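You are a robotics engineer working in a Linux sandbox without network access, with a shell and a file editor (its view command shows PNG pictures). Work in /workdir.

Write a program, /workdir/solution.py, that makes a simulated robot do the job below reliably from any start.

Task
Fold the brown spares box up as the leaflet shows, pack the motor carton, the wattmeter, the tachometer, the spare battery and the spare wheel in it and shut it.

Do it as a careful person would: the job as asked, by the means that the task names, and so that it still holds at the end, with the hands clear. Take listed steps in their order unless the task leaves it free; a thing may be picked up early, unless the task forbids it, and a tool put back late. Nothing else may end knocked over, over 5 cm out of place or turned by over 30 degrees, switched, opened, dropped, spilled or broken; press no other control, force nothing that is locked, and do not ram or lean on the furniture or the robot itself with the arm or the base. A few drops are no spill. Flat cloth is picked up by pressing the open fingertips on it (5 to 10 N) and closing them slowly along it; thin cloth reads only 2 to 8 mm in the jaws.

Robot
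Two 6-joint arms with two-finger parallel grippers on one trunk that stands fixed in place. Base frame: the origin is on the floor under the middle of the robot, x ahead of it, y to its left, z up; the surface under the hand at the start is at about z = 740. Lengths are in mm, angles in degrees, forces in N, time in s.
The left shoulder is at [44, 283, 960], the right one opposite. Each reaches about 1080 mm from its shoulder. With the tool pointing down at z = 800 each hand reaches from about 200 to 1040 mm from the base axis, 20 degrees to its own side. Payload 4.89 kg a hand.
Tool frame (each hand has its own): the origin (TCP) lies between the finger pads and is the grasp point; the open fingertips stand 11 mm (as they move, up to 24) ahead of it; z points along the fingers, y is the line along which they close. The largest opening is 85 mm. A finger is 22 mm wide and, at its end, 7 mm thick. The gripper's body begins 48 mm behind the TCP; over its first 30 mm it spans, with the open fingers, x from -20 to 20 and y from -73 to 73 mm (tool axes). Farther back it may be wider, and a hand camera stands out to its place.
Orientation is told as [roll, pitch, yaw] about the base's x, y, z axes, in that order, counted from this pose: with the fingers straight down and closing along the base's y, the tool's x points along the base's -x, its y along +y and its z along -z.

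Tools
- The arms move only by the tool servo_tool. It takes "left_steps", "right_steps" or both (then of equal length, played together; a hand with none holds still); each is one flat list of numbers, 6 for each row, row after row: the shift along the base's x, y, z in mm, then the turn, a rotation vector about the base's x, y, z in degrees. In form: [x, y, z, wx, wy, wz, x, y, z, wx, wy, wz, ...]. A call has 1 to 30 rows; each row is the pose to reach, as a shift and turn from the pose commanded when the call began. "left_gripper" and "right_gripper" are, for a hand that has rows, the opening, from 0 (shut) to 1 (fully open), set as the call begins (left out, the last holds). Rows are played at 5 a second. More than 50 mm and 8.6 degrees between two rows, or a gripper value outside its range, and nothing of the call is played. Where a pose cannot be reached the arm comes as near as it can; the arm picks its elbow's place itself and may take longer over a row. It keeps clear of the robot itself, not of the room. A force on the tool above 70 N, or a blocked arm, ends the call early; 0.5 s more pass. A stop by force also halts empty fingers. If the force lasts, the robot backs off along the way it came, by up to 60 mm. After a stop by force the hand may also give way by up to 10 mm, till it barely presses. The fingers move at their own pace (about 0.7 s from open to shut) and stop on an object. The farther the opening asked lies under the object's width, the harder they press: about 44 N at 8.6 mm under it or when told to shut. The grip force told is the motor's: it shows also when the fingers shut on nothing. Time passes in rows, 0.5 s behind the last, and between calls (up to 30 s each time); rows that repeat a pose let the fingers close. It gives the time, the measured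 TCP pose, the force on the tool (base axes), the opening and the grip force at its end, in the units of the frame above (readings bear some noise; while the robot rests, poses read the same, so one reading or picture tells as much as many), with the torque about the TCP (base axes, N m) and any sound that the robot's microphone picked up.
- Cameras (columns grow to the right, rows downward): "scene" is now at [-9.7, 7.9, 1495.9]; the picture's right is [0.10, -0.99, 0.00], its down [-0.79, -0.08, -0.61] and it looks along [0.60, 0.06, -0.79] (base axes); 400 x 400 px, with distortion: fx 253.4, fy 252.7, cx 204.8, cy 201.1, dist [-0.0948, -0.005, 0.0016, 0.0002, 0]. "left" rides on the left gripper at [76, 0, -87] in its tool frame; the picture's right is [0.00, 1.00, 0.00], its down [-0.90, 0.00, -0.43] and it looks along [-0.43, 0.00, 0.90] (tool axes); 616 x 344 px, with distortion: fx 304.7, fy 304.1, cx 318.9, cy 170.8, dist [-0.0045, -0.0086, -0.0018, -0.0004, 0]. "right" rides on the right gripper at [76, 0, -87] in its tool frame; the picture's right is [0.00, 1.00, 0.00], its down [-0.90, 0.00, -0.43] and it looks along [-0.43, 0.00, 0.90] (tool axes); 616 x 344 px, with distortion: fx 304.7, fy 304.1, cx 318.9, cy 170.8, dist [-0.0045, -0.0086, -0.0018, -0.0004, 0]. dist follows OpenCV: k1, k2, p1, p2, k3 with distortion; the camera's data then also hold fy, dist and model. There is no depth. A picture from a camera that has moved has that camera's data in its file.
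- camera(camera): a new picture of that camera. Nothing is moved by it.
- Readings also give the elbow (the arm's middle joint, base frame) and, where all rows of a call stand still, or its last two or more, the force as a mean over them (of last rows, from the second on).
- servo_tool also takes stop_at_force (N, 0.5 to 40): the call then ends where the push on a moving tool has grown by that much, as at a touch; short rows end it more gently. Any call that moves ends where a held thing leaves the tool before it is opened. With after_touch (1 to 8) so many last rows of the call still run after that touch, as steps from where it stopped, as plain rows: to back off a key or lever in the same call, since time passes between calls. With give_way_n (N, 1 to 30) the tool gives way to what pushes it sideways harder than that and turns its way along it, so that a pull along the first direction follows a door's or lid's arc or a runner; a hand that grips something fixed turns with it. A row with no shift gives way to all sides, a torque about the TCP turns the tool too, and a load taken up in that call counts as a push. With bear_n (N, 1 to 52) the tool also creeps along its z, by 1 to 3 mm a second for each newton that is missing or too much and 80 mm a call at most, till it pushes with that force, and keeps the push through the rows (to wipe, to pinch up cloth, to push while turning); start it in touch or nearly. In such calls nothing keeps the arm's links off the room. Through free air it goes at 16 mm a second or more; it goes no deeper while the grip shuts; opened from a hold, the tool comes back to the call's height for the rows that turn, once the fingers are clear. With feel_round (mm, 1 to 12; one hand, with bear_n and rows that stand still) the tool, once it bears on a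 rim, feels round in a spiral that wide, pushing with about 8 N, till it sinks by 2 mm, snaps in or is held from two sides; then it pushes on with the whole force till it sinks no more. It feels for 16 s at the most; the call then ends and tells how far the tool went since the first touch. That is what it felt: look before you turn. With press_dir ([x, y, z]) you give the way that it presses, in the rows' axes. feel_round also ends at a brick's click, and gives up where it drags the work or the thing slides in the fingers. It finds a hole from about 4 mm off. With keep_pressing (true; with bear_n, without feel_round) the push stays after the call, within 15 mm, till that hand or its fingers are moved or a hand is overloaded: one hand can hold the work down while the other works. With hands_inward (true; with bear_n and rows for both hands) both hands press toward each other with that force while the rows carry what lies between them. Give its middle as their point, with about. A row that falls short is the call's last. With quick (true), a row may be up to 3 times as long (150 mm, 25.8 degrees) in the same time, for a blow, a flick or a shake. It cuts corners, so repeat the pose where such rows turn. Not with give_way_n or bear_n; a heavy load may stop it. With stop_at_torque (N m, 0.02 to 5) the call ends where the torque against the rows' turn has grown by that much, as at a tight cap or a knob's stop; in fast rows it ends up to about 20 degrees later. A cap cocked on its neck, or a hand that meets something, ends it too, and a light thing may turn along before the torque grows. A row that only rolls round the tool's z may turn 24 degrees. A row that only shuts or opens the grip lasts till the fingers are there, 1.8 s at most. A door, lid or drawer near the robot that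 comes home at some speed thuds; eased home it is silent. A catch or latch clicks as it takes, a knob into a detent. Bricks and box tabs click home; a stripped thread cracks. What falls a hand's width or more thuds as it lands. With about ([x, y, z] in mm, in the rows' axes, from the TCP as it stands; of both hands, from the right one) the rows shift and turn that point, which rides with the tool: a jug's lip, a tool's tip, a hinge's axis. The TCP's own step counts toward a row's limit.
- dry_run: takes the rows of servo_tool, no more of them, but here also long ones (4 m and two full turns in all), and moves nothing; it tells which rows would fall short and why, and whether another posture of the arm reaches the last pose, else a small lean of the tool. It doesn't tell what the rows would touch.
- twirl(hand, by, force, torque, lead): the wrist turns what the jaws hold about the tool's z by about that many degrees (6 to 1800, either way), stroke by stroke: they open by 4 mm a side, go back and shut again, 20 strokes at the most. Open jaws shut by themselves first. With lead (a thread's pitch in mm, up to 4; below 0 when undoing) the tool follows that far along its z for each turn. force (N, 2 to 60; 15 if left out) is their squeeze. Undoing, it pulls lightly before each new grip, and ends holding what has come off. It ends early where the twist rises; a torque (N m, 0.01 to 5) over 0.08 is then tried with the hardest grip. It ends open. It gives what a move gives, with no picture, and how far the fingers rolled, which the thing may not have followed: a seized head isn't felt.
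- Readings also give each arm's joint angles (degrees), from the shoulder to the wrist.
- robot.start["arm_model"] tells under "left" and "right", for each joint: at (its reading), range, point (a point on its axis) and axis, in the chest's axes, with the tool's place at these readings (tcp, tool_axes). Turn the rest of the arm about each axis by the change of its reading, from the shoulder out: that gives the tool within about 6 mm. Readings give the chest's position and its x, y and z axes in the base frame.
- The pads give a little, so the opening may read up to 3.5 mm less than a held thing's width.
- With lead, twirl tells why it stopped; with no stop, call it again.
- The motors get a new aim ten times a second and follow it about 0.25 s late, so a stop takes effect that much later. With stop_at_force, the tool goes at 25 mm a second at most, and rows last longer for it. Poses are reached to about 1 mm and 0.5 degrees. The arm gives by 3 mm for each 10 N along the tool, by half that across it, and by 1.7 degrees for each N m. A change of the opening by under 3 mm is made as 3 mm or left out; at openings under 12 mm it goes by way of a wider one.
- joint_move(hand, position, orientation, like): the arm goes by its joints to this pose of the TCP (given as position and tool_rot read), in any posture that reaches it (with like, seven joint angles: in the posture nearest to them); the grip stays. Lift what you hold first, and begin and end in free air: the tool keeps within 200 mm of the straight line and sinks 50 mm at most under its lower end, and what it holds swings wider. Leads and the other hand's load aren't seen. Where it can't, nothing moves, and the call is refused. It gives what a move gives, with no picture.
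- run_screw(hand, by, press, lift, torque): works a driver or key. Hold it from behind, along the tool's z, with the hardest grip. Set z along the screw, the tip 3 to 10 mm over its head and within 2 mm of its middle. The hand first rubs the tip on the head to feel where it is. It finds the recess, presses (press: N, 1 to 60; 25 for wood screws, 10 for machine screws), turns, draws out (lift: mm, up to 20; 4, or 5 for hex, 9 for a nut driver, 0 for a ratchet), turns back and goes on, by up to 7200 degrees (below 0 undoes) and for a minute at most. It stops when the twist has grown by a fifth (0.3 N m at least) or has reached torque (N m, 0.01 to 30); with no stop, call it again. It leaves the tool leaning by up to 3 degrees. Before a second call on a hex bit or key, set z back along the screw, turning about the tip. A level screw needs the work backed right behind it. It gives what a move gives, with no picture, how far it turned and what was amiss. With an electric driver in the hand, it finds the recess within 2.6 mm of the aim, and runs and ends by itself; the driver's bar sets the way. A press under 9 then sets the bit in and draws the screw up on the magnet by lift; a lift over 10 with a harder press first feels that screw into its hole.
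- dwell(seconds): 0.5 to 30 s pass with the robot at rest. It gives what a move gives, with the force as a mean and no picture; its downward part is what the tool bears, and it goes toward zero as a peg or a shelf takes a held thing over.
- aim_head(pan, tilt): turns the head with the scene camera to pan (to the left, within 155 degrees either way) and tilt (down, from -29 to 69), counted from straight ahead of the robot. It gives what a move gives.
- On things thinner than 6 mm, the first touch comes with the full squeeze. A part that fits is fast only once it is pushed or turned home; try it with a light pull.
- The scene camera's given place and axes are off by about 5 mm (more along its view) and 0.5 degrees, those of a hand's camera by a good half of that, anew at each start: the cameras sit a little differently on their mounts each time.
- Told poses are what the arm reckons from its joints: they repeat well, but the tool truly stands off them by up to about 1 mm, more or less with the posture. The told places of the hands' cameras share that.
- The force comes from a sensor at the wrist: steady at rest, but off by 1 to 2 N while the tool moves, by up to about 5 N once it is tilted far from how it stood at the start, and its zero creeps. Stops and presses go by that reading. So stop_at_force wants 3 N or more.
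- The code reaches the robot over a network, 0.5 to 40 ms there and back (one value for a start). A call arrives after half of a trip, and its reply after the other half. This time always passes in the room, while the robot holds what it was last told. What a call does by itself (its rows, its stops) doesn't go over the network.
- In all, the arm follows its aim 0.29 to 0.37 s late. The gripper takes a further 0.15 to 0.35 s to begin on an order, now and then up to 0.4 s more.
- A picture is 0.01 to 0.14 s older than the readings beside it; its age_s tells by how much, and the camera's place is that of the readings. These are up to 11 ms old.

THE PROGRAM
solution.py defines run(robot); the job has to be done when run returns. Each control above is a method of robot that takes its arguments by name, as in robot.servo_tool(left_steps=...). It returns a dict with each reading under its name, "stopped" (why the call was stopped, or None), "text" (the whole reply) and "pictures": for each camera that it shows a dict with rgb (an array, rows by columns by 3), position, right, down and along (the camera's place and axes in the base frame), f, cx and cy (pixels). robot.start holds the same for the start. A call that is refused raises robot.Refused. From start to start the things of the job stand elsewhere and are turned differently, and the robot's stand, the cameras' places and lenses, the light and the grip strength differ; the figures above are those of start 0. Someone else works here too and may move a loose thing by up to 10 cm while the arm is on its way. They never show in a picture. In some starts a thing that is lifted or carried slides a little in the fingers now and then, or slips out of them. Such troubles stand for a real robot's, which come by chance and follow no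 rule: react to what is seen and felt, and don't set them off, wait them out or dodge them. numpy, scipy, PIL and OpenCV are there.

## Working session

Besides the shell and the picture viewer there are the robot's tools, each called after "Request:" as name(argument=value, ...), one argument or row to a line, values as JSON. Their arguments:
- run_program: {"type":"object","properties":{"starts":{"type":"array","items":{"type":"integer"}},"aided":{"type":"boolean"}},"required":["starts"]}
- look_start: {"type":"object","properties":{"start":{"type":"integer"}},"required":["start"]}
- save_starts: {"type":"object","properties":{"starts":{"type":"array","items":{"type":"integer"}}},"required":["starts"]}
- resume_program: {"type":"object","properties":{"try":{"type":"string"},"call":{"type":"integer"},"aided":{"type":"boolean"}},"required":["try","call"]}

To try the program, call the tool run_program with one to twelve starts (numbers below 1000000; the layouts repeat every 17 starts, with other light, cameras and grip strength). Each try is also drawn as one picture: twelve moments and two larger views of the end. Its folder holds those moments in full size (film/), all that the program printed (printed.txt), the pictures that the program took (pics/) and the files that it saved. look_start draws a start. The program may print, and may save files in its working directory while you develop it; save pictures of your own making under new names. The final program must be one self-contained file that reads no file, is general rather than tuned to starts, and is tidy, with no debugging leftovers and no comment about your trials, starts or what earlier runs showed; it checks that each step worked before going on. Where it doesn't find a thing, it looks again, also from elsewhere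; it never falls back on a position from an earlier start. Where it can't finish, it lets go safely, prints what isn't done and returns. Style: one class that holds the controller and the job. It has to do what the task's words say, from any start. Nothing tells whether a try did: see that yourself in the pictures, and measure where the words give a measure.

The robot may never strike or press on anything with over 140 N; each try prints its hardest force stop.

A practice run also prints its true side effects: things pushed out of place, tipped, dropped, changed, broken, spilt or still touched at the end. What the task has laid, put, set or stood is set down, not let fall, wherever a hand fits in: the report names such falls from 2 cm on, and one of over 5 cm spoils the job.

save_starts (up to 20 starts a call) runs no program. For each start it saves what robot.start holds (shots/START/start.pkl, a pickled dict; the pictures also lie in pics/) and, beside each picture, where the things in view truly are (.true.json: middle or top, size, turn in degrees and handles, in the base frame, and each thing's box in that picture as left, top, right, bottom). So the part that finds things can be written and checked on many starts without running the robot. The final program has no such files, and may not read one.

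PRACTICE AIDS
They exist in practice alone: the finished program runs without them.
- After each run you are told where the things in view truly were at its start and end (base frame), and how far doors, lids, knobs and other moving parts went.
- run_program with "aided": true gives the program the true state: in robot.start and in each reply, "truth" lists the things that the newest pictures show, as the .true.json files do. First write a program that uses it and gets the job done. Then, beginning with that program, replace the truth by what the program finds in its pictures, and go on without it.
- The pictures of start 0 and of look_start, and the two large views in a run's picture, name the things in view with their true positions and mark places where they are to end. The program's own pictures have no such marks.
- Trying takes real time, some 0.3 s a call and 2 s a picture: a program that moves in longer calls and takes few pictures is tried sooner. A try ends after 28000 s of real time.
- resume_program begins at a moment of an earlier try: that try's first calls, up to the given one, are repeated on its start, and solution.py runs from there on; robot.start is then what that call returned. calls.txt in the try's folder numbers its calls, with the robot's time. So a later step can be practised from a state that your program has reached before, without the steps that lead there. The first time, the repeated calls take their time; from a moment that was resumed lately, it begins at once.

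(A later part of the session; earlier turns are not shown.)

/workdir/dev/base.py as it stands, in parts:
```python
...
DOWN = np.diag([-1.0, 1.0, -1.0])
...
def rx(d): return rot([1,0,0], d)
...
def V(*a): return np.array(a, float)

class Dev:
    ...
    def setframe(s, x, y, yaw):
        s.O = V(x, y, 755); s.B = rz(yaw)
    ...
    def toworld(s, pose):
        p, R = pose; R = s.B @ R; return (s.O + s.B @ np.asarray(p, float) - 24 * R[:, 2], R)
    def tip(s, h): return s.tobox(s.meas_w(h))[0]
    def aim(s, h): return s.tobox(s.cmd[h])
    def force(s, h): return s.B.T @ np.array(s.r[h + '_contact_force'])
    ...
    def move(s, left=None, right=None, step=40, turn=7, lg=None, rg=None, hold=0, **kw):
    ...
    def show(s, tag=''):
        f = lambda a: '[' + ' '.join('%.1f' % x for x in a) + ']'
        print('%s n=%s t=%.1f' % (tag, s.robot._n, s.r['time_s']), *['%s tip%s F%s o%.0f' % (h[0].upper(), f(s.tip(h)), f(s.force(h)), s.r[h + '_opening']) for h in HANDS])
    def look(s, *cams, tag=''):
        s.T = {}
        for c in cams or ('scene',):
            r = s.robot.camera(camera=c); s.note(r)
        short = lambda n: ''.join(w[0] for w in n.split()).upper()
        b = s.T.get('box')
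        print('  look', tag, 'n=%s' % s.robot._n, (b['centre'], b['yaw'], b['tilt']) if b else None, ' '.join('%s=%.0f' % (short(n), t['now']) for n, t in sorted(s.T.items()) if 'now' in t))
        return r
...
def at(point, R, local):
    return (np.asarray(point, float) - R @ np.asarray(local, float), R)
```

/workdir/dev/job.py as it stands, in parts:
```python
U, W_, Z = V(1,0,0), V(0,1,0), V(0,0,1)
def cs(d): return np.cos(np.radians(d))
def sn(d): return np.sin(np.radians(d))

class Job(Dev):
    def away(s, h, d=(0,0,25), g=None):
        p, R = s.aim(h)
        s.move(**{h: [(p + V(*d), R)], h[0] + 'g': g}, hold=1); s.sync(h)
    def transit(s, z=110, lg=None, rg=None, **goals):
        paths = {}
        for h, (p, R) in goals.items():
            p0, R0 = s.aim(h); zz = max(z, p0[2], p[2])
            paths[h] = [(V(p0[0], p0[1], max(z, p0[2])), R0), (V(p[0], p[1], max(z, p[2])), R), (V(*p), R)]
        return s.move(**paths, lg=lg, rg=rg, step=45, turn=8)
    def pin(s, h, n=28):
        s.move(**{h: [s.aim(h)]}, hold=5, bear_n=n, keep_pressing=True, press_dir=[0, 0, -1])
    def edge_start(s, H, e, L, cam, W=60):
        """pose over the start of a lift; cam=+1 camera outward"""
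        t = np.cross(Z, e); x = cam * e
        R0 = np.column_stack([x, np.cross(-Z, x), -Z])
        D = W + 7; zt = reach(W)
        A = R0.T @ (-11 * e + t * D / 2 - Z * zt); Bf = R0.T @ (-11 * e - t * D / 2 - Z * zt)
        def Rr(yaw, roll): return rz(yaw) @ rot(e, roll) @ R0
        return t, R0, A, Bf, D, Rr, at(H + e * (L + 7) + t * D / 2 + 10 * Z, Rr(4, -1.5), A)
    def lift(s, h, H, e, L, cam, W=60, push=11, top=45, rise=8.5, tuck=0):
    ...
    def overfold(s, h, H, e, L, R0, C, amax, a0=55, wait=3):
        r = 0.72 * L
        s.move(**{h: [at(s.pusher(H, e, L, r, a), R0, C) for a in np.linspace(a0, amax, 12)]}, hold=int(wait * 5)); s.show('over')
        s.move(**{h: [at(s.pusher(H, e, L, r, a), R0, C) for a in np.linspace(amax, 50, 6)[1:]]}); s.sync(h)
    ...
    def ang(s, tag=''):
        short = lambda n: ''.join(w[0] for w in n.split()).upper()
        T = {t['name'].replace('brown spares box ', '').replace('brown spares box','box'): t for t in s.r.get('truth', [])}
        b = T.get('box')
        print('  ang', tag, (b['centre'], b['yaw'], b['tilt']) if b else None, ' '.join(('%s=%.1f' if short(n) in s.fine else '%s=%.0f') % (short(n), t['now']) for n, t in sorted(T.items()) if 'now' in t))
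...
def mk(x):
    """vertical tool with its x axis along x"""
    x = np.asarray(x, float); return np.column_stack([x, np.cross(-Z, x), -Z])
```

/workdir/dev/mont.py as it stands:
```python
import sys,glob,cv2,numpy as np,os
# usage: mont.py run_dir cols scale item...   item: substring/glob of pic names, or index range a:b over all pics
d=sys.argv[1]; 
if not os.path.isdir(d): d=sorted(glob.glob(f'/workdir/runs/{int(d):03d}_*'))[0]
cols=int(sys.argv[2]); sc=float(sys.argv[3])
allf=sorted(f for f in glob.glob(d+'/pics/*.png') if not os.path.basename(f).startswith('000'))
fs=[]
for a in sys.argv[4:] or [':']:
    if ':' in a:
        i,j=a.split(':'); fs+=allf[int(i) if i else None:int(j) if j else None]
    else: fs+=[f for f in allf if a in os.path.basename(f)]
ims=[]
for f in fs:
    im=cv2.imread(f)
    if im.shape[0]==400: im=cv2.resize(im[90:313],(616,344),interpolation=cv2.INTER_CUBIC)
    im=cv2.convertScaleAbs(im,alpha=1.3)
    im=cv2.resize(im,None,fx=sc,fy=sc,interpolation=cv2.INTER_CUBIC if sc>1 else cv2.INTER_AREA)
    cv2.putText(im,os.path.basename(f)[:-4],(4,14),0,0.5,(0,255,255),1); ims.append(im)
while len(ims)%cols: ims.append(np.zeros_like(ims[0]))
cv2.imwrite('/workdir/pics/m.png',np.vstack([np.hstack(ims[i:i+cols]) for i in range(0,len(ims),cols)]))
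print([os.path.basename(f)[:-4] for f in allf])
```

Request:
resume_program(
  try="029_start1",
  call=99,
  aided=true,
)

```text
start 1: the program ran to its end; ended at 287 s after 30 calls; force stops 0; side effects: none; picture: runs/030_start1/film.png
truly, at the start (base frame, mm): brown spares box middle [640.0, -114.0, 756.0], turned 179.0 degrees; motor carton middle [733.0, 239.0, 766.0], turned -91.0 degrees; brown spares box inside top [640.0, -115.0, 758.0], turned 179.0 degrees; wattmeter middle [643.0, 240.0, 765.0], turned -91.0 degrees; tachometer middle [553.0, 240.0, 765.0], turned -91.0 degrees; spare battery middle [736.0, 128.0, 766.0], turned -178.0 degrees; spare wheel middle [562.0, 142.0, 763.0], turned -91.0 degrees; brown spares box right side middle [522.0, -113.0, 756.0], turned to 0.0 degrees (shut 90.0, open 0.0); brown spares box right back ear middle [521.0, -235.0, 756.0], turned to 0.0 degrees (shut 90.0, open 0.0); packing board middle [635.0, -155.0, 747.0], turned -91.0 degrees; brown spares box back wall middle [639.0, -237.0, 756.0], turned to -0.0 degrees (shut 90.0, open 0.0); brown spares box right front ear middle [523.0, 10.0, 756.0], turned to -0.0 degrees (shut 90.0, open 0.0); brown spares box front wall middle [641.0, 10.0, 756.0], turned to -0.0 degrees (shut 90.0, open 0.0); brown spares box right lid wing middle [530.0, -358.0, 756.0], turned to 0.0 degrees (shut 90.0, open 0.0); brown spares box wall top middle [641.0, 39.0, 756.0], turned to -0.0 degrees (shut 90.0, open 0.0); brown spares box left side middle [758.0, -115.0, 756.0], turned to 0.0 degrees (shut 90.0, open 0.0)
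truly, at the end (base frame, mm): brown spares box middle [580.0, -155.0, 757.0], turned 179.0 degrees; motor carton middle [734.0, 238.0, 766.0], turned -91.0 degrees; brown spares box inside top [580.0, -156.0, 758.0], turned 179.0 degrees; wattmeter middle [644.0, 239.0, 765.0], turned -91.0 degrees; tachometer middle [554.0, 240.0, 765.0], turned -91.0 degrees; spare battery middle [737.0, 128.0, 766.0], turned -178.0 degrees; spare wheel middle [563.0, 142.0, 763.0], turned -91.0 degrees; brown spares box lid flap middle [575.0, -483.0, 778.0], turned to 101.4 degrees (shut 90.0, open 0.0); brown spares box wall top middle [582.0, -61.0, 810.0], turned to 86.7 degrees (shut 90.0, open 0.0); brown spares box right side middle [489.0, -153.0, 783.0], turned to 89.1 degrees (shut 90.0, open 0.0); brown spares box lid middle [576.0, -396.0, 756.0], turned to 0.1 degrees (shut 90.0, open 0.0); brown spares box left side middle [672.0, -156.0, 783.0], turned to 89.1 degrees (shut 90.0, open 0.0); brown spares box inner wall middle [582.0, -65.0, 784.0], turned to 92.5 degrees (shut 90.0, open 0.0); brown spares box right back ear middle [516.0, -250.0, 784.0], turned to 82.8 degrees (shut 90.0, open 0.0); brown spares box front wall middle [582.0, -58.0, 783.0], turned to 89.5 degrees (shut 90.0, open 0.0); brown spares box left back ear middle [642.0, -252.0, 784.0], turned to 84.1 degrees (shut 90.0, open 0.0)
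truly, parts that move: brown spares box right side turns from 90 (shut) to 0 (open) degrees: 0 at the start, 0 to 89.2 on the way, 89.1 at the end; brown spares box right back ear turns from 90 (shut) to 0 (open) degrees: 0 at the start, 0 to 82.8 on the way, 82.8 at the end; brown spares box back wall turns from 90 (shut) to 0 (open) degrees: -0 at the start, -0.2 to 0.2 on the way, -0.1 at the end; brown spares box right front ear turns from 90 (shut) to 0 (open) degrees: -0 at the start, -0 to 89.6 on the way, 89.6 at the end; brown spares box front wall turns from 90 (shut) to 0 (open) degrees: -0 at the start, -0 to 89.5 on the way, 89.5 at the end; brown spares box right lid wing turns from 90 (shut) to 0 (open) degrees: 0 at the start, 0 to 161.1 on the way, 94.2 at the end; brown spares box wall top turns from 90 (shut) to 0 (open) degrees: -0 at the start, -0 to 86.9 on the way, 86.7 at the end; brown spares box left side turns from 90 (shut) to 0 (open) degrees: 0 at the start, 0 to 89.2 on the way, 89.1 at the end
pin n=6 t=227.4 L tip[-10.1 -195.5 3.5] F[-7.3 6.9 33.2] o0 R tip[153.4 -267.8 5.7] F[0.1 0.5 0.0] o60
   # ['stopped in row 8 (right hand): the force on the tool changed']
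down n=7 t=229.6 L tip[-9.8 -195.9 3.4] F[-6.9 6.7 35.0] o0 R tip[152.1 -267.5 -4.7] F[-1.0 -0.3 1.3] o60
bear n=8 t=232.5 L tip[-9.8 -196.3 3.7] F[-7.2 5.6 35.1] o0 R tip[145.0 -267.8 -3.6] F[10.4 -1.0 -0.1] o60
   edge off -1.6 z 0.6
22 n=9 t=237.4 L tip[-10.3 -196.8 3.4] F[-8.1 4.3 34.9] o0 R tip[141.9 -269.8 8.5] F[10.8 -1.6 -2.3] o60
top n=10 t=239.2 L tip[-10.3 -196.9 3.4] F[-7.9 3.6 34.6] o0 R tip[131.4 -270.1 24.8] F[9.5 -1.4 1.9] o60
  ang  ([578.0, -154.0, 757.0], 179.0, 0) BW=-0 FW=89.5 IW=92.4 LS=89.1 L=0 LF=0 RBE=83 RLW=94 RS=89.1 WT=86.8
over n=12 t=248.2 L tip[-9.6 -197.5 3.5] F[-5.7 1.7 34.2] o0 R tip[65.8 -268.0 6.8] F[3.1 -0.9 2.5] o60
  look  n=14 ([579.0, -154.0, 757.0], 179.0, 0) BW=-0 FW=90 IW=92 LLW=96 LS=89 L=0 LF=0 RBE=83 RLW=94 RS=89 WT=87
pin n=19 t=260.9 L tip[0.4 -235.0 3.6] F[-5.9 6.1 29.3] o0 R tip[0.8 -401.7 6.1] F[0.5 0.2 -1.1] o60
   # ['stopped in row 9 (right hand): the force on the tool changed']
down n=20 t=263.2 L tip[0.7 -235.3 3.6] F[-4.7 4.9 29.0] o0 R tip[1.3 -400.3 -4.9] F[-1.1 -0.8 1.5] o60
bear n=21 t=266.1 L tip[1.1 -235.5 3.7] F[-4.4 5.3 29.3] o0 R tip[1.1 -393.0 -5.0] F[0.5 -9.5 -0.4] o60
   edge off -1.5 z -0.8
22 n=22 t=271.0 L tip[1.5 -234.8 3.8] F[-3.2 6.6 29.1] o0 R tip[0.3 -389.8 8.3] F[0.2 -11.7 -0.3] o60
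top n=23 t=272.8 L tip[1.7 -234.7 3.8] F[-3.2 6.6 29.0] o0 R tip[-0.1 -379.1 24.0] F[-0.7 -8.9 3.9] o60
  ang  ([580.0, -154.0, 757.0], 179.0, 0) BW=-0 FW=89.5 IW=92.5 LLW=96 LS=89.1 L=0 LF=48 RBE=83 RLW=94 RS=89.1 WT=86.7
over n=25 t=281.8 L tip[2.3 -235.2 3.7] F[-0.7 3.7 28.2] o0 R tip[1.1 -311.9 1.5] F[-0.4 -2.6 8.4] o61
  look  n=27 ([580.0, -155.0, 756.0], 179.0, 0) BW=-0 FW=90 IW=92 LLW=96 LS=89 L=0 LF=101 RBE=83 RLW=94 RS=89 WT=87
  look  n=31 ([580.0, -155.0, 757.0], 179.0, 0) BW=-0 FW=90 IW=92 LBE=84 LLW=96 LS=89 L=0 LF=101 RBE=83 RLW=94 RS=89 WT=87
```

```bash
cd /workdir && python3 dev/mont.py 30 2 1.0 -4: ; tail -3 runs/030_start1/calls.txt
```

```text
['130_right', '145_right', '160_right', '164_right', '165_scene']
127 287.1 s servo_tool
128 287.1 s camera
129 287.2 s camera
```

View /workdir/pics/m.png

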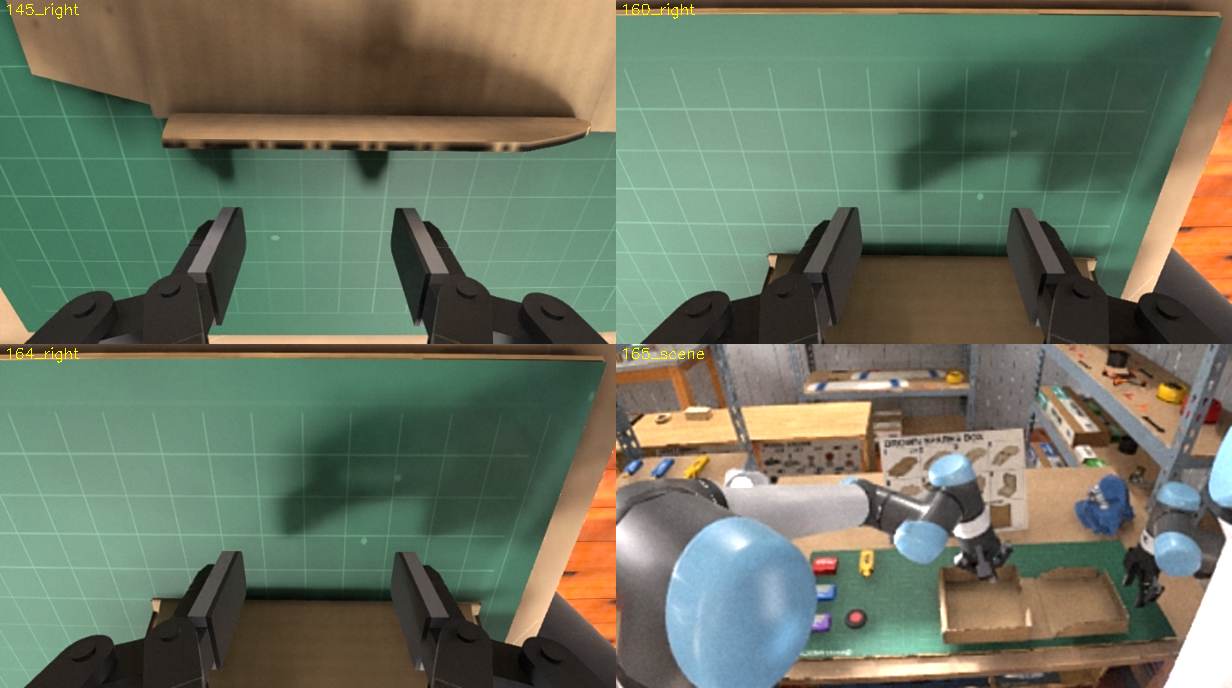

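```bash
cd /workdir
cat > dev/e11.py <<'EOF'
def run(robot):
    s = Job(robot); s.setframe(580,-155,-1.0)
    H=V(0,-96.5,0); L=242.5
    s.transit(right=(V(0,-380,110),DOWN))
    s.transit(right=s.edge_start(H,-W_,L,-1,60)[-1], rg=60/85)
    s.transit(left=(V(0,10,12),rx(-25)@DOWN))
    s.pin('left',25); s.look('right')
    R0,C=s.lift('right',H,-W_,L,-1,60,push=9,top=7); s.ang()
    def P(a,t,ov,r=L-1.5): return at(H-W_*r*cs(a)+Z*r*sn(a), rx(t)@R0, C-V(0,0,ov))
    s.move(right=[P(8,15,11),P(9,30,12),P(10,50,13),P(12,50,22)],step=10); s.show('under'); s.ang()
    s.move(right=[P(a,50,24) for a in (20,30,40)],step=25); s.show('40'); s.ang()
    s.look('scene')
    C=V(11,0,0)
    def P(a,t,ov,r=L-1.5): return at(H-W_*r*cs(a)+Z*r*sn(a), rx(t)@R0, C-V(0,0,ov))
    s.move(right=[P(a,t,24) for a,t in ((50,45),(60,38),(70,30),(80,25),(90,20))],step=25,hold=2,rg=0); s.show('up'); s.ang()
    G=V(0,-96.5,54)
    def Q(th,t=20,r=165): return at(G+W_*(r*cs(th)-3*sn(th))+Z*(r*sn(th)+3*cs(th)), rx(t)@R0, C)
    s.move(right=[Q(th) for th in (85,80,70,60)],step=20,hold=2); s.show('60'); s.ang()
    s.look('scene')
EOF
cat dev/base.py dev/job.py dev/e11.py > solution.py
```

```text
(no output)
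```

Request:
resume_program(
  try="030_start1",
  call=129,
  aided=true,
)

```text
start 1: the program ran to its end; ended at 318 s after 14 calls; force stops 0; side effects: order box lid is still touched; order box roll is still touched; picture: runs/031_start1/film.png
truly, at the start (base frame, mm): brown spares box middle [640.0, -114.0, 756.0], turned 179.0 degrees; motor carton middle [733.0, 239.0, 766.0], turned -91.0 degrees; brown spares box inside top [640.0, -115.0, 758.0], turned 179.0 degrees; wattmeter middle [643.0, 240.0, 765.0], turned -91.0 degrees; tachometer middle [553.0, 240.0, 765.0], turned -91.0 degrees; spare battery middle [736.0, 128.0, 766.0], turned -178.0 degrees; spare wheel middle [562.0, 142.0, 763.0], turned -91.0 degrees; brown spares box right side middle [522.0, -113.0, 756.0], turned to 0.0 degrees (shut 90.0, open 0.0); brown spares box right back ear middle [521.0, -235.0, 756.0], turned to 0.0 degrees (shut 90.0, open 0.0); packing board middle [635.0, -155.0, 747.0], turned -91.0 degrees; brown spares box back wall middle [639.0, -237.0, 756.0], turned to -0.0 degrees (shut 90.0, open 0.0); brown spares box right front ear middle [523.0, 10.0, 756.0], turned to -0.0 degrees (shut 90.0, open 0.0); brown spares box front wall middle [641.0, 10.0, 756.0], turned to -0.0 degrees (shut 90.0, open 0.0); brown spares box right lid wing middle [530.0, -358.0, 756.0], turned to 0.0 degrees (shut 90.0, open 0.0); brown spares box wall top middle [641.0, 39.0, 756.0], turned to -0.0 degrees (shut 90.0, open 0.0); brown spares box left side middle [758.0, -115.0, 756.0], turned to 0.0 degrees (shut 90.0, open 0.0)
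truly, at the end (base frame, mm): brown spares box middle [581.0, -154.0, 757.0], turned 179.0 degrees; brown spares box inside top [581.0, -156.0, 758.0], turned 179.0 degrees; spare wheel middle [563.0, 142.0, 763.0], turned -91.0 degrees; brown spares box lid flap middle [581.0, -142.0, 955.0], turned to 101.5 degrees (shut 90.0, open 0.0); packing board middle [635.0, -156.0, 747.0], turned -91.0 degrees; brown spares box inner wall middle [582.0, -64.0, 783.0], turned to 89.5 degrees (shut 90.0, open 0.0); brown spares box front wall middle [582.0, -57.0, 783.0], turned to 90.0 degrees (shut 90.0, open 0.0); brown spares box wall top middle [582.0, -61.0, 809.0], turned to 91.0 degrees (shut 90.0, open 0.0); brown spares box lid middle [580.0, -204.0, 890.0], turned to 29.0 degrees (shut 90.0, open 0.0); brown spares box left side middle [672.0, -155.0, 784.0], turned to 89.3 degrees (shut 90.0, open 0.0); brown spares box right side middle [489.0, -152.0, 784.0], turned to 89.3 degrees (shut 90.0, open 0.0); brown spares box back wall middle [579.0, -250.0, 784.0], turned to 90.5 degrees (shut 90.0, open 0.0); brown spares box right lid wing middle [495.0, -183.0, 883.0], turned to 94.1 degrees (shut 90.0, open 0.0); brown spares box left lid wing middle [665.0, -186.0, 883.0], turned to 95.5 degrees (shut 90.0, open 0.0); brown spares box left back ear middle [641.0, -248.0, 784.0], turned to 90.0 degrees (shut 90.0, open 0.0); brown spares box right back ear middle [516.0, -246.0, 784.0], turned to 90.0 degrees (shut 90.0, open 0.0)
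truly, parts that move: brown spares box right side turns from 90 (shut) to 0 (open) degrees: 0 at the start, 0 to 89.3 on the way, 89.3 at the end; brown spares box right back ear turns from 90 (shut) to 0 (open) degrees: 0 at the start, 0 to 90 on the way, 90 at the end; brown spares box back wall turns from 90 (shut) to 0 (open) degrees: -0 at the start, -0.2 to 90.5 on the way, 90.5 at the end; brown spares box right front ear turns from 90 (shut) to 0 (open) degrees: -0 at the start, -0 to -0 on the way, -0 at the end; brown spares box front wall turns from 90 (shut) to 0 (open) degrees: -0 at the start, -0 to 90.5 on the way, 90 at the end; brown spares box right lid wing turns from 90 (shut) to 0 (open) degrees: 0 at the start, 0 to 94.2 on the way, 94.1 at the end; brown spares box wall top turns from 90 (shut) to 0 (open) degrees: -0 at the start, -0 to 91 on the way, 91 at the end; brown spares box left side turns from 90 (shut) to 0 (open) degrees: 0 at the start, 0 to 89.3 on the way, 89.3 at the end
  look  n=6 ([580.0, -155.0, 757.0], 179.0, 0) FW=90 LBE=84 LS=89 L=0 LF=101 RBE=83 RS=89 WT=88
   # ['stopped in row 8 (right hand): the force on the tool changed']
down n=7 t=300.4 L tip[1.4 10.9 6.9] F[-2.3 -1.5 24.0] o0 R tip[0.4 -358.0 -4.8] F[0.2 0.0 0.1] o60
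bear n=8 t=303.3 L tip[1.4 10.8 6.8] F[-2.7 -1.2 24.1] o0 R tip[0.7 -345.6 -4.5] F[0.5 -9.6 -0.7] o60
   edge off -6.8 z -0.3
22 n=9 t=308.1 L tip[1.5 10.9 6.8] F[-2.6 -0.7 24.0] o0 R tip[-1.1 -344.3 20.7] F[-0.3 -8.0 0.1] o60
  ang  ([580.0, -154.0, 756.0], 179.0, 0) FW=90.5 LBE=84 LS=89.3 L=6 LF=105 RLW=94 RS=89.3 WT=89.9
under n=10 t=310.8 L tip[1.7 11.2 6.8] F[-2.7 -0.7 23.7] o0 R tip[-0.2 -317.0 24.4] F[-1.6 -1.7 -0.9] o60
  ang  ([581.0, -154.0, 757.0], 179.0, 0) FW=90.5 LLW=96 LS=89.3 L=7 LF=102 RLW=94 RS=89.3 WT=90.3
40 n=11 t=312.7 L tip[1.8 11.4 6.8] F[-2.3 -0.7 23.7] o0 R tip[-0.4 -264.0 126.8] F[-1.8 -2.3 -1.4] o60
  ang  ([581.0, -154.0, 758.0], 179.0, 1) FW=90.5 LLW=96 LS=89.3 L=16 LF=102 RLW=94 RS=89.3 WT=90.4
  look  n=12 ([581.0, -154.0, 758.0], 179.0, 1) BW=26 LBE=84 LLW=96 LS=89 L=16 LF=102 RBE=83 RLW=94 RS=89 WT=90
up n=13 t=315.8 L tip[1.8 11.1 6.3] F[0.0 -1.3 24.6] o0 R tip[-0.3 -96.4 214.4] F[0.1 -1.1 -0.5] o0
  ang  ([581.0, -154.0, 758.0], 179.0, 1) BW=76 LBE=89 LLW=96 LS=89.3 L=21 LF=102 RBE=89 RLW=94 RS=89.3 WT=90.7
60 n=14 t=318.0 L tip[1.6 10.9 6.2] F[-0.2 -1.5 24.1] o0 R tip[-0.2 -25.0 193.9] F[-0.8 -0.7 -0.2] o0
  ang  ([581.0, -154.0, 757.0], 179.0, 0) BW=90 LBE=90 LLW=96 LS=89.3 L=29 LF=102 RBE=90 RLW=94 RS=89.3 WT=91.0
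  look  n=15 ([581.0, -154.0, 757.0], 179.0, 0) BW=90 LBE=90 LLW=96 L=29 LF=102 RBE=90 RLW=94 RS=89 WT=91
```

```bash
cd /workdir && tail -2 runs/031_start1/calls.txt; cat > dev/e12.py <<'EOF'
def run(robot):
    s = Job(robot); s.setframe(581,-154,-1.0)
    R0=mk(W_); C=V(11,0,0)
    s.cmd['left']=s.toworld((s.tip('left'),rx(-25)@DOWN))
    s.move(left=[(V(0,50,70),rx(-35)@DOWN),(V(0,150,90),rx(-35)@DOWN)]); s.show('left'); s.ang()
    s.move(left=[(V(0,118,25),rx(-35)@DOWN)]); s.show('left'); s.ang()
    G=V(0,-96.5,54)
    def Q(th,t=20,r=165): return at(G+W_*(r*cs(th)-3*sn(th))+Z*(r*sn(th)+3*cs(th)), rx(t)@R0, C)
    s.look('left','scene')
    for th in (45,30,20,15,10,5,2,0):
        s.move(right=[Q(th,25,150)],step=10,hold=1); s.show('th%d'%th); s.ang()
        if th in (15,5): s.look('left','scene')
        if s.force('right')[2]>25: break
    s.move(right=[s.aim('right')],hold=25); s.show('held'); s.ang()
    s.look('left','scene')
    for th in (5,15,30):
        s.move(right=[Q(th,25,150)],step=10,hold=3); s.show('th%d'%th); s.ang()
    s.look('left','scene')
EOF
cat dev/base.py dev/job.py dev/e12.py > solution.py
```

```text
142 318.0 s servo_tool
143 318.0 s camera
```

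Request:
resume_program(
  try="031_start1",
  call=143,
  aided=true,
)

```text
start 1: the program ran to its end; ended at 343 s after 24 calls; force stops 0; side effects: order box lid is still touched; picture: runs/032_start1/film.png
truly, at the start (base frame, mm): brown spares box middle [640.0, -114.0, 756.0], turned 179.0 degrees; motor carton middle [733.0, 239.0, 766.0], turned -91.0 degrees; brown spares box inside top [640.0, -115.0, 758.0], turned 179.0 degrees; wattmeter middle [643.0, 240.0, 765.0], turned -91.0 degrees; tachometer middle [553.0, 240.0, 765.0], turned -91.0 degrees; spare battery middle [736.0, 128.0, 766.0], turned -178.0 degrees; spare wheel middle [562.0, 142.0, 763.0], turned -91.0 degrees; brown spares box right side middle [522.0, -113.0, 756.0], turned to 0.0 degrees (shut 90.0, open 0.0); brown spares box right back ear middle [521.0, -235.0, 756.0], turned to 0.0 degrees (shut 90.0, open 0.0); packing board middle [635.0, -155.0, 747.0], turned -91.0 degrees; brown spares box back wall middle [639.0, -237.0, 756.0], turned to -0.0 degrees (shut 90.0, open 0.0); brown spares box right front ear middle [523.0, 10.0, 756.0], turned to -0.0 degrees (shut 90.0, open 0.0); brown spares box front wall middle [641.0, 10.0, 756.0], turned to -0.0 degrees (shut 90.0, open 0.0); brown spares box right lid wing middle [530.0, -358.0, 756.0], turned to 0.0 degrees (shut 90.0, open 0.0); brown spares box wall top middle [641.0, 39.0, 756.0], turned to -0.0 degrees (shut 90.0, open 0.0); brown spares box left side middle [758.0, -115.0, 756.0], turned to 0.0 degrees (shut 90.0, open 0.0)
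truly, at the end (base frame, mm): brown spares box middle [580.0, -139.0, 756.0], turned 180.0 degrees; brown spares box inside top [580.0, -141.0, 758.0], turned 180.0 degrees; tachometer middle [554.0, 240.0, 765.0], turned -91.0 degrees; spare wheel middle [563.0, 142.0, 763.0], turned -91.0 degrees; brown spares box front wall middle [581.0, -42.0, 783.0], turned to 89.5 degrees (shut 90.0, open 0.0); brown spares box inner wall middle [581.0, -50.0, 783.0], turned to 89.5 degrees (shut 90.0, open 0.0); brown spares box wall top middle [581.0, -46.0, 810.0], turned to 89.7 degrees (shut 90.0, open 0.0); brown spares box lid middle [580.0, -164.0, 858.0], turned to 64.0 degrees (shut 90.0, open 0.0); brown spares box lid flap middle [580.0, -79.0, 887.0], turned to 101.0 degrees (shut 90.0, open 0.0); brown spares box left lid wing middle [665.0, -151.0, 843.0], turned to 95.5 degrees (shut 90.0, open 0.0); brown spares box right lid wing middle [494.0, -149.0, 843.0], turned to 94.1 degrees (shut 90.0, open 0.0); brown spares box left side middle [672.0, -140.0, 783.0], turned to 89.5 degrees (shut 90.0, open 0.0); packing board middle [635.0, -156.0, 747.0], turned -91.0 degrees; brown spares box right side middle [488.0, -138.0, 783.0], turned to 89.5 degrees (shut 90.0, open 0.0); brown spares box back wall middle [579.0, -239.0, 783.0], turned to 83.6 degrees (shut 90.0, open 0.0); brown spares box left back ear middle [642.0, -233.0, 783.0], turned to 89.2 degrees (shut 90.0, open 0.0)
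truly, parts that move: brown spares box right side turns from 90 (shut) to 0 (open) degrees: 0 at the start, 0 to 89.5 on the way, 89.5 at the end; brown spares box right back ear turns from 90 (shut) to 0 (open) degrees: 0 at the start, 0 to 90 on the way, 89.2 at the end; brown spares box back wall turns from 90 (shut) to 0 (open) degrees: -0 at the start, -0 to 90.5 on the way, 83.6 at the end; brown spares box right front ear turns from 90 (shut) to 0 (open) degrees: -0 at the start, -0 to 90.4 on the way, 89.6 at the end; brown spares box front wall turns from 90 (shut) to 0 (open) degrees: -0 at the start, -0 to 90.5 on the way, 89.5 at the end; brown spares box right lid wing turns from 90 (shut) to 0 (open) degrees: 0 at the start, 0 to 94.2 on the way, 94.1 at the end; brown spares box wall top turns from 90 (shut) to 0 (open) degrees: -0 at the start, -0 to 91 on the way, 89.7 at the end; brown spares box left side turns from 90 (shut) to 0 (open) degrees: 0 at the start, 0 to 89.5 on the way, 89.5 at the end
39.0, 756.0], 179.0, 0) BW=90 FW=89.5 LBE=90 LLW=96 LS=89.3 L=55 LF=101 RBE=90 RLW=94 RS=89.3 WT=89.8
th20 n=8 t=325.4 L tip[-1.7 117.2 13.4] F[-0.3 -1.3 0.0] o0 R tip[0.2 33.3 104.0] F[-0.4 -0.6 1.1] o0
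  ang  ([580.0, -139.0, 756.0], 179.0, 0) BW=90 FW=89.5 LBE=90 LLW=96 LS=89.3 L=67 LF=101 RBE=90 RLW=94 RS=89.3 WT=89.8
th15 n=9 t=326.7 L tip[-1.7 117.2 13.4] F[-0.3 -1.3 0.1] o0 R tip[0.4 37.5 91.4] F[-0.6 -1.4 0.5] o0
  ang  ([580.0, -139.0, 756.0], 179.0, 0) BW=90 FW=89.5 LBE=90 LLW=96 LS=89.3 L=73 LF=101 RBE=90 RLW=94 RS=89.3 WT=89.8
  look  n=11 ([580.0, -139.0, 756.0], 179.0, 0) BW=90 FW=90 LLW=96 LS=89 L=73 LF=101 RBE=90 RLW=94 RS=89 WT=90
th10 n=12 t=328.0 L tip[-1.7 117.2 13.4] F[-0.2 -1.4 0.0] o0 R tip[0.5 40.2 78.6] F[-0.7 -1.4 0.4] o0
  ang  ([580.0, -139.0, 756.0], 179.0, 0) BW=90 FW=89.5 LLW=96 LS=89.3 L=80 LF=101 RBE=90 RLW=94 RS=89.3 WT=89.8
th5 n=13 t=329.3 L tip[-1.7 117.2 13.4] F[-0.1 -1.3 -0.1] o0 R tip[0.7 42.5 66.1] F[-1.4 -0.8 0.3] o0
  ang  ([580.0, -139.0, 756.0], 179.0, 0) BW=90 FW=89.5 LLW=96 LS=89.3 L=86 LF=101 RBE=90 RLW=94 RS=89.3 WT=89.8
  look  n=15 ([580.0, -139.0, 756.0], 179.0, 0) FW=90 LLW=96 L=86 LF=101 RBE=90 RLW=94 RS=89 WT=90
th2 n=16 t=330.4 L tip[-2.0 117.2 13.1] F[-0.1 -1.4 0.0] o0 R tip[0.4 43.4 58.4] F[-1.2 -1.2 1.0] o0
  ang  None FW=89.5 LLW=96 L=90 LF=101 RBE=90 RLW=94 RS=89.3 WT=89.8
th0 n=17 t=331.4 L tip[-1.9 117.2 13.1] F[-0.2 -1.4 0.0] o0 R tip[0.5 43.2 55.4] F[-2.4 -0.2 5.7] o0
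  ang  None FW=89.5 LLW=96 L=92 LF=101 RBE=90 RLW=94 RS=89.5 WT=89.8
held n=18 t=337.3 L tip[-1.9 117.2 13.1] F[-0.4 -1.3 0.0] o0 R tip[0.6 43.2 55.4] F[-1.9 -0.0 5.6] o0
  ang  None FW=89.5 LLW=96 L=92 LF=101 RBE=90 RLW=94 RS=89.5 WT=89.7
  look  n=20 None FW=90 LLW=96 LS=90 L=92 LF=101 RBE=90 RLW=94 RS=90 WT=90
th5 n=21 t=339.0 L tip[-1.9 117.2 13.1] F[-0.4 -1.2 0.0] o0 R tip[-0.3 43.1 65.7] F[-0.9 -0.4 -0.1] o0
  ang  None FW=89.5 LLW=96 LS=89.5 L=88 LF=101 RBE=90 RLW=94 RS=89.5 WT=89.7
   # ['stopped in row 6 (right hand): the held thing left the tool;']
th15 n=22 t=340.6 L tip[-2.0 117.2 13.1] F[-0.4 -1.4 0.1] o0 R tip[-0.2 38.0 91.5] F[-1.2 -0.0 0.1] o0
  ang  None FW=89.5 LLW=96 LS=89.5 L=78 LF=101 RBE=89 RLW=94 RS=89.5 WT=89.7
th30 n=23 t=342.6 L tip[-1.9 117.2 13.1] F[-0.3 -1.3 -0.1] o0 R tip[0.3 22.3 126.9] F[-0.6 -0.7 0.0] o0
  ang  None FW=89.5 LLW=96 LS=89.5 L=64 LF=101 RBE=89 RLW=94 RS=89.5 WT=89.7
  look  n=25 ([580.0, -139.0, 756.0], 180.0, 0) BW=84 FW=90 LBE=89 LLW=96 LS=90 L=64 LF=101 RBE=89 RLW=94 RS=90 WT=90
```

```bash
cd /workdir && python3 dev/mont.py 32 2 1.0 -10:
```

```text
['183_scene', '186_left', '187_scene', '192_left', '193_scene', '196_left', '197_scene', '201_left', '202_scene', '206_left', '207_scene']
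```

View /workdir/pics/m.png

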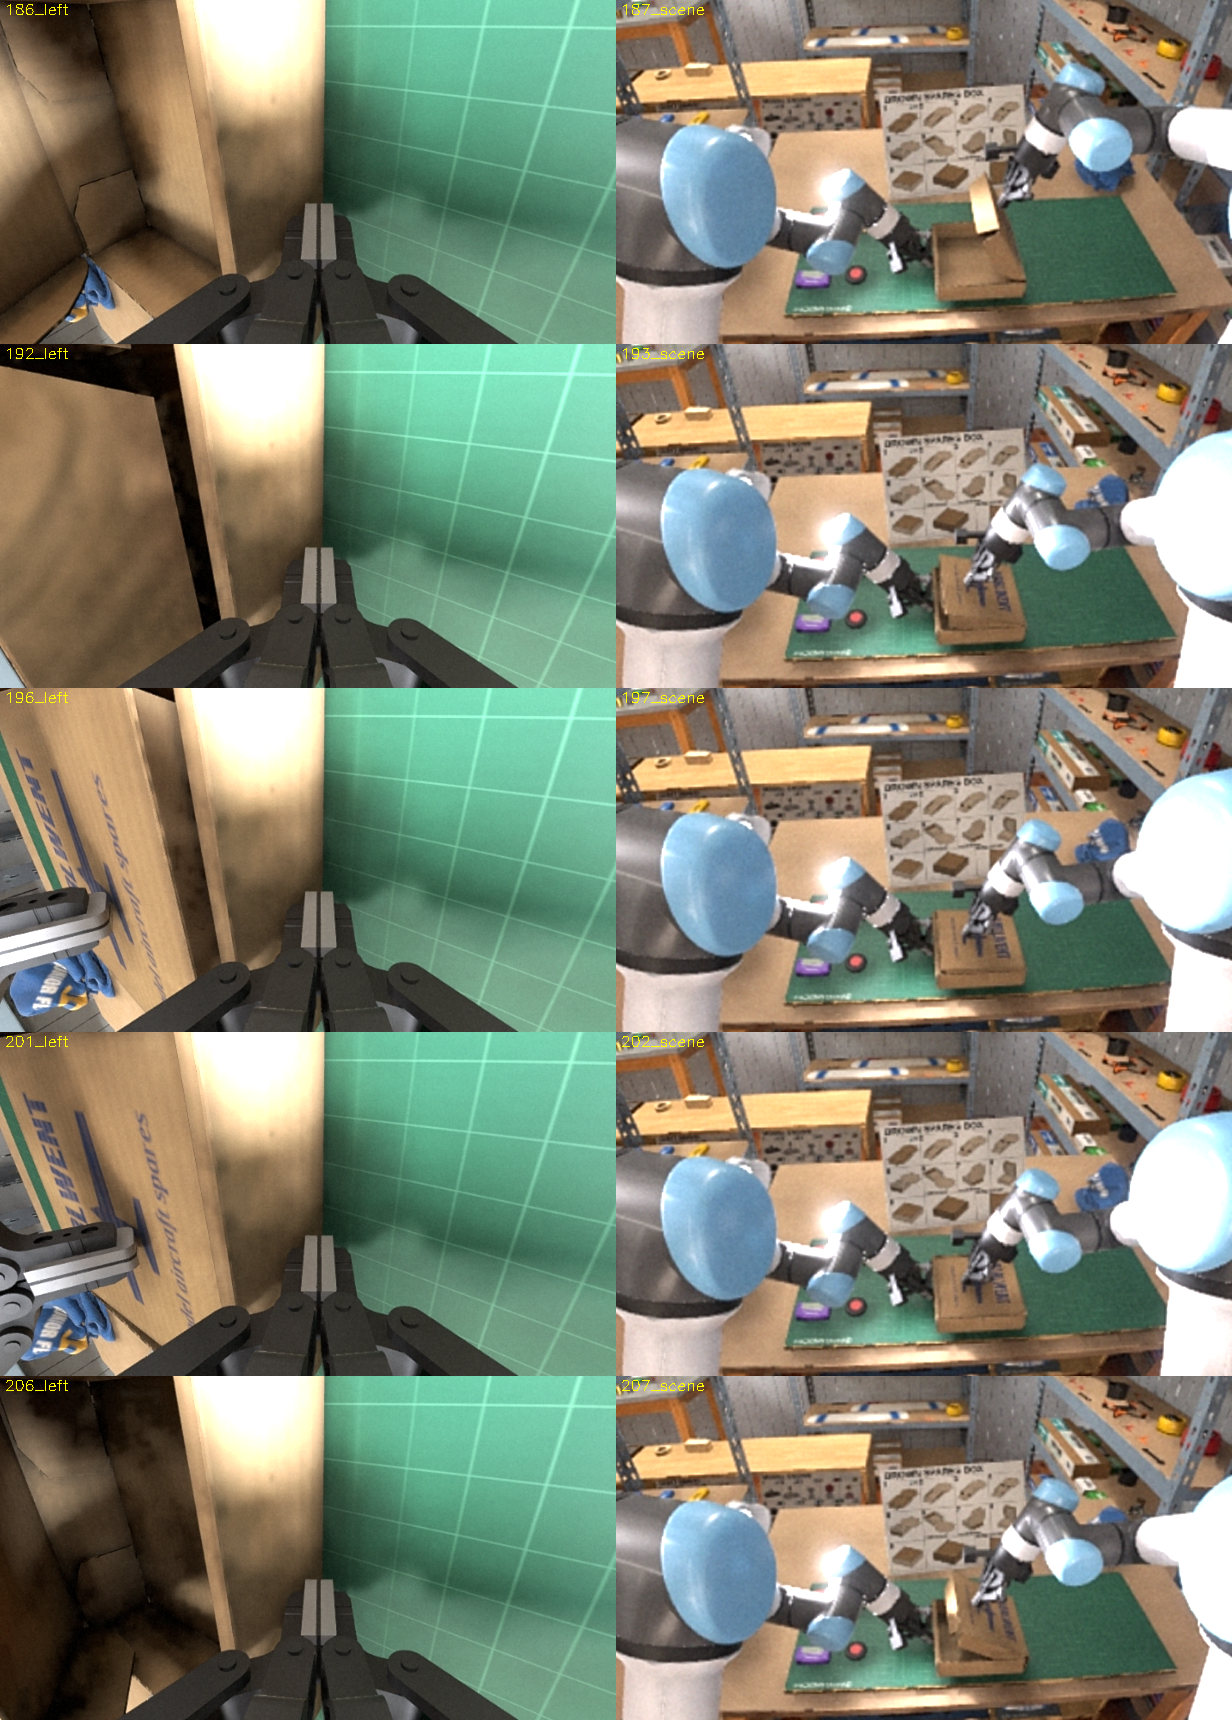

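```bash
cd /workdir
cat > dev/layout.py <<'EOF'
import numpy as np, itertools, sys
from scipy.optimize import minimize
rng=np.random.default_rng(int(sys.argv[1]))
# half length (tool x), half width (closing)
IT={'tacho':(39,21),'watt':(39,21),'carton':(30,22.5),'batt':(44,17),'wheel':(26,26)}
N=list(IT)
def rect(c,a,hx,hy,off=(0,0)):
    x=np.array([np.cos(a),np.sin(a)]); y=np.array([-x[1],x[0]])
    c=c+off[0]*x+off[1]*y
    return np.array([c+sx*hx*x+sy*hy*y for sx,sy in((1,1),(-1,1),(-1,-1),(1,-1))]),np.array([x,y])
def gap(A,B):
    if len(A)==3: A,B=B,A
    if len(B)==3:
        c=B[0]; P,ax=A; m=P.mean(0); h=np.abs((P[0]-m)@ax.T); q=np.abs((c-m)@ax.T)-h
        return np.linalg.norm(np.maximum(q,0))+min(q.max(),0)-26
    ax=np.vstack([A[1],B[1]]); a=A[0]@ax.T; b=B[0]@ax.T
    return np.maximum(a.min(0)-b.max(0),b.min(0)-a.max(0)).max()
def cons(p,order):
    out=[]; S={}
    for i,n in enumerate(N):
        c=p[3*i:3*i+2]; a=p[3*i+2]/40; hx,hy=IT[n]
        S[n]=(c,0,0) if n=='wheel' else rect(c,a,hx,hy)
        P=c+26*np.array([[1,0],[0,1],[-1,0],[0,-1]]) if n=='wheel' else S[n][0]
        out+=list(83-np.abs(P[:,0]))+list(79-P[:,1])+list(P[:,1]+93)
        Hh=rect(c,a,14,hy+3+27)[0]
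        out+=list(90-np.abs(Hh[:,0]))+list(88.5-Hh[:,1])+list(Hh[:,1]+93)
        S[n+'F']=[rect(c,a,11,8,(0,s*(hy+8))) for s in(1,-1)]
    for i,n in enumerate(order):
        for m in order[:i]:
            out.append(gap(S[n],S[m])/1.4)
            out+=[gap(F,S[m])/1.4 for F in S[n+'F']]
    return np.array(out)
best=[]
import time; t0=time.time()
while time.time()-t0<200:
    order=list(rng.permutation(N))
    p=np.concatenate([[rng.uniform(-45,45),rng.uniform(-45,45),rng.uniform(0,np.pi)*40] for n in N]+[[-20]])
    r=minimize(lambda q:-q[-1],p,jac=lambda q:np.r_[np.zeros(15),-1],constraints=dict(type='ineq',fun=lambda q:cons(q[:-1],order)-q[-1]),method='SLSQP',options=dict(maxiter=60))
    best.append((cons(r.x[:-1],order).min(),order,r.x))
best.sort(key=lambda b:-b[0]); print(len(best))
for c,o,p in best[:5]: print(round(c,2),[(str(n),*[round(float(x)) for x in (*p[3*N.index(n):3*N.index(n)+2],np.degrees(p[3*N.index(n)+2]/40)%180)]) for n in o])
EOF
export OMP_NUM_THREADS=1; (python3 dev/layout.py 1 & python3 dev/layout.py 2; wait); grep -n "" runs/030_start1/calls.txt | sed -n 118,126p
```

```text
384
1.34 [('watt', 39, 6, 13), ('carton', 34, -56, 72), ('wheel', 17, 52, 84), ('batt', -42, 32, 126), ('tacho', -31, -42, 36)]
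1.11 [('batt', -27, -48, 90), ('tacho', -8, 38, 93), ('carton', 48, 28, 178), ('watt', 32, -42, 88), ('wheel', -56, 27, 168)]
0.81 [('batt', 38, 4, 1), ('wheel', 24, 48, 115), ('watt', 38, -53, 90), ('carton', -42, 41, 46), ('tacho', -29, -48, 66)]
0.65 [('watt', -22, -53, 90), ('carton', -17, 42, 114), ('wheel', -56, 9, 1), ('batt', 43, 30, 54), ('tacho', 40, -48, 54)]
0.44 [('tacho', 36, -49, 71), ('wheel', -1, -8, 3), ('batt', 43, 33, 126), ('carton', -45, -43, 40), ('watt', -42, 36, 6)]
390
1.14 [('watt', 38, -47, 133), ('batt', -42, 24, 125), ('wheel', 56, 6, 21), ('carton', 10, 46, 85), ('tacho', -41, -47, 130)]
0.53 [('carton', -48, 34, 13), ('batt', -41, -46, 118), ('tacho', 24, 36, 4), ('watt', 41, -49, 50), ('wheel', 9, -13, 117)]
0.42 [('batt', 13, 33, 90), ('carton', 45, -39, 172), ('watt', -44, 20, 0), ('wheel', 57, 30, 16), ('tacho', -32, -40, 169)]
0.13 [('watt', -39, -49, 123), ('batt', 39, -46, 0), ('tacho', 39, 9, 30), ('wheel', 20, 53, 99), ('carton', -37, 25, 86)]
0.11 [('tacho', 39, 39, 144), ('wheel', -57, -34, 174), ('carton', -43, 41, 136), ('batt', -5, -13, 72), ('watt', 42, -49, 50)]
118:118 263.2 s servo_tool
119:119 266.1 s servo_tool
120:120 271.0 s servo_tool
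121:121 272.8 s servo_tool
122:122 279.5 s servo_tool
123:123 281.8 s servo_tool
124:124 283.4 s servo_tool
125:125 283.4 s camera
126:126 284.7 s servo_tool
```

```bash
cd /workdir
cat > dev/e13.py <<'EOF'
def run(robot):
    s = Job(robot); s.setframe(580,-154,-1.0)
    s.cmd['left']=s.toworld((s.tip('left'),rx(-20)@DOWN))
    H=V(0,-333.4,0); L=45
    t,R0,A,Bf,D,Rr,st=s.edge_start(H,-W_,L,1); C=(A+Bf)/2
    s.overfold('right',H,-W_,L,R0,C,118,wait=5); s.look('right')
    s.away('left',(0,15,60)); s.transit(left=(V(0,-20,110),rx(-20)@DOWN))
    H=V(0,-96.5,0); L=254
    s.transit(right=(V(0,-380,110),DOWN))
    s.transit(right=s.edge_start(H,-W_,L,-1,60)[-1], rg=60/85)
    s.transit(left=(V(0,-20,12),rx(-20)@DOWN))
    s.pin('left',25); s.look('right')
    s.look('scene')
EOF
cat dev/base.py dev/job.py dev/e13.py > solution.py
```

```text
(no output)
```

Request:
resume_program(
  try="030_start1",
  call=121,
  aided=true,
)

```text
start 1: the program ran to its end; ended at 298 s after 12 calls; force stops 0; side effects: order box is still touched; picture: runs/033_start1/film.png
truly, at the start (base frame, mm): brown spares box middle [640.0, -114.0, 756.0], turned 179.0 degrees; motor carton middle [733.0, 239.0, 766.0], turned -91.0 degrees; brown spares box inside top [640.0, -115.0, 758.0], turned 179.0 degrees; wattmeter middle [643.0, 240.0, 765.0], turned -91.0 degrees; tachometer middle [553.0, 240.0, 765.0], turned -91.0 degrees; spare battery middle [736.0, 128.0, 766.0], turned -178.0 degrees; spare wheel middle [562.0, 142.0, 763.0], turned -91.0 degrees; brown spares box right side middle [522.0, -113.0, 756.0], turned to 0.0 degrees (shut 90.0, open 0.0); brown spares box right back ear middle [521.0, -235.0, 756.0], turned to 0.0 degrees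 (shut 90.0, open 0.0); packing board middle [635.0, -155.0, 747.0], turned -91.0 degrees; brown spares box back wall middle [639.0, -237.0, 756.0], turned to -0.0 degrees (shut 90.0, open 0.0); brown spares box right front ear middle [523.0, 10.0, 756.0], turned to -0.0 degrees (shut 90.0, open 0.0); brown spares box front wall middle [641.0, 10.0, 756.0], turned to -0.0 degrees (shut 90.0, open 0.0); brown spares box right lid wing middle [530.0, -358.0, 756.0], turned to 0.0 degrees (shut 90.0, open 0.0); brown spares box wall top middle [641.0, 39.0, 756.0], turned to -0.0 degrees (shut 90.0, open 0.0); brown spares box left side middle [758.0, -115.0, 756.0], turned to 0.0 degrees (shut 90.0, open 0.0)
truly, at the end (base frame, mm): brown spares box middle [581.0, -155.0, 756.0], turned 179.0 degrees; spare battery middle [737.0, 128.0, 766.0], turned -178.0 degrees; spare wheel middle [563.0, 142.0, 763.0], turned -91.0 degrees; brown spares box lid flap middle [574.0, -495.0, 777.0], turned to 69.5 degrees (shut 90.0, open 0.0); packing board middle [635.0, -156.0, 747.0], turned -91.0 degrees; brown spares box right side middle [489.0, -153.0, 783.0], turned to 89.1 degrees (shut 90.0, open 0.0); brown spares box left side middle [673.0, -156.0, 783.0], turned to 89.1 degrees (shut 90.0, open 0.0); brown spares box right back ear middle [516.0, -250.0, 783.0], turned to 82.8 degrees (shut 90.0, open 0.0); brown spares box left back ear middle [642.0, -252.0, 783.0], turned to 84.1 degrees (shut 90.0, open 0.0); brown spares box wall top middle [583.0, -61.0, 810.0], turned to 86.7 degrees (shut 90.0, open 0.0); brown spares box back wall middle [579.0, -278.0, 756.0], turned to 0.1 degrees (shut 90.0, open 0.0); brown spares box lid middle [576.0, -396.0, 756.0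], turned to -0.1 degrees (shut 90.0, open 0.0); brown spares box left lid wing middle [661.0, -401.0, 777.0], turned to 95.6 degrees (shut 90.0, open 0.0); brown spares box right lid wing middle [491.0, -398.0, 777.0], turned to 94.2 degrees (shut 90.0, open 0.0); spares box leaflet middle [954.0, -128.0, 873.0], turned -84.0 degrees; club t-shirt middle [944.0, -615.0, 775.0], its own corners (two of the hem, then the upper outer ends) [[863.0, -611.0, 742.0], [939.0, -593.0, 741.0], [960.0, -714.0, 741.0], [883.0, -542.0, 743.0]], the middle of its top edge [1035.0, -668.0, 742.0], 17% lying open
truly, parts that move: brown spares box right side turns from 90 (shut) to 0 (open) degrees: 0 at the start, 0 to 89.1 on the way, 89.1 at the end; brown spares box right back ear turns from 90 (shut) to 0 (open) degrees: 0 at the start, 0 to 82.8 on the way, 82.8 at the end; brown spares box back wall turns from 90 (shut) to 0 (open) degrees: -0 at the start, -0.2 to 0.1 on the way, 0.1 at the end; brown spares box right front ear turns from 90 (shut) to 0 (open) degrees: -0 at the start, -0 to -0 on the way, -0 at the end; brown spares box front wall turns from 90 (shut) to 0 (open) degrees: -0 at the start, -0 to 89.5 on the way, 89.5 at the end; brown spares box right lid wing turns from 90 (shut) to 0 (open) degrees: 0 at the start, 0 to 94.2 on the way, 94.2 at the end; brown spares box wall top turns from 90 (shut) to 0 (open) degrees: -0 at the start, -0 to 86.8 on the way, 86.7 at the end; brown spares box left side turns from 90 (shut) to 0 (open) degrees: 0 at the start, 0 to 89.1 on the way, 89.1 at the end
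over n=3 t=281.8 L tip[-0.0 -233.2 3.7] F[-1.9 4.6 28.6] o0 R tip[0.3 -328.8 23.9] F[0.7 -2.7 -1.1] o60
  look  n=5 ([581.0, -155.0, 756.0], 179.0, 0) BW=-0 FW=90 LBE=84 LLW=96 LS=89 L=0 LF=70 RBE=83 RLW=94 RS=89 WT=87
  look  n=12 ([581.0, -155.0, 756.0], 179.0, 0) BW=0 FW=90 LBE=84 LLW=96 LS=89 L=-0 LF=70 RBE=83 RLW=94 RS=89 WT=87
  look  n=13 ([581.0, -155.0, 756.0], 179.0, 0) BW=0 LBE=84 LLW=96 LS=89 L=-0 LF=70 RBE=83 RLW=94 RS=89 WT=87
```

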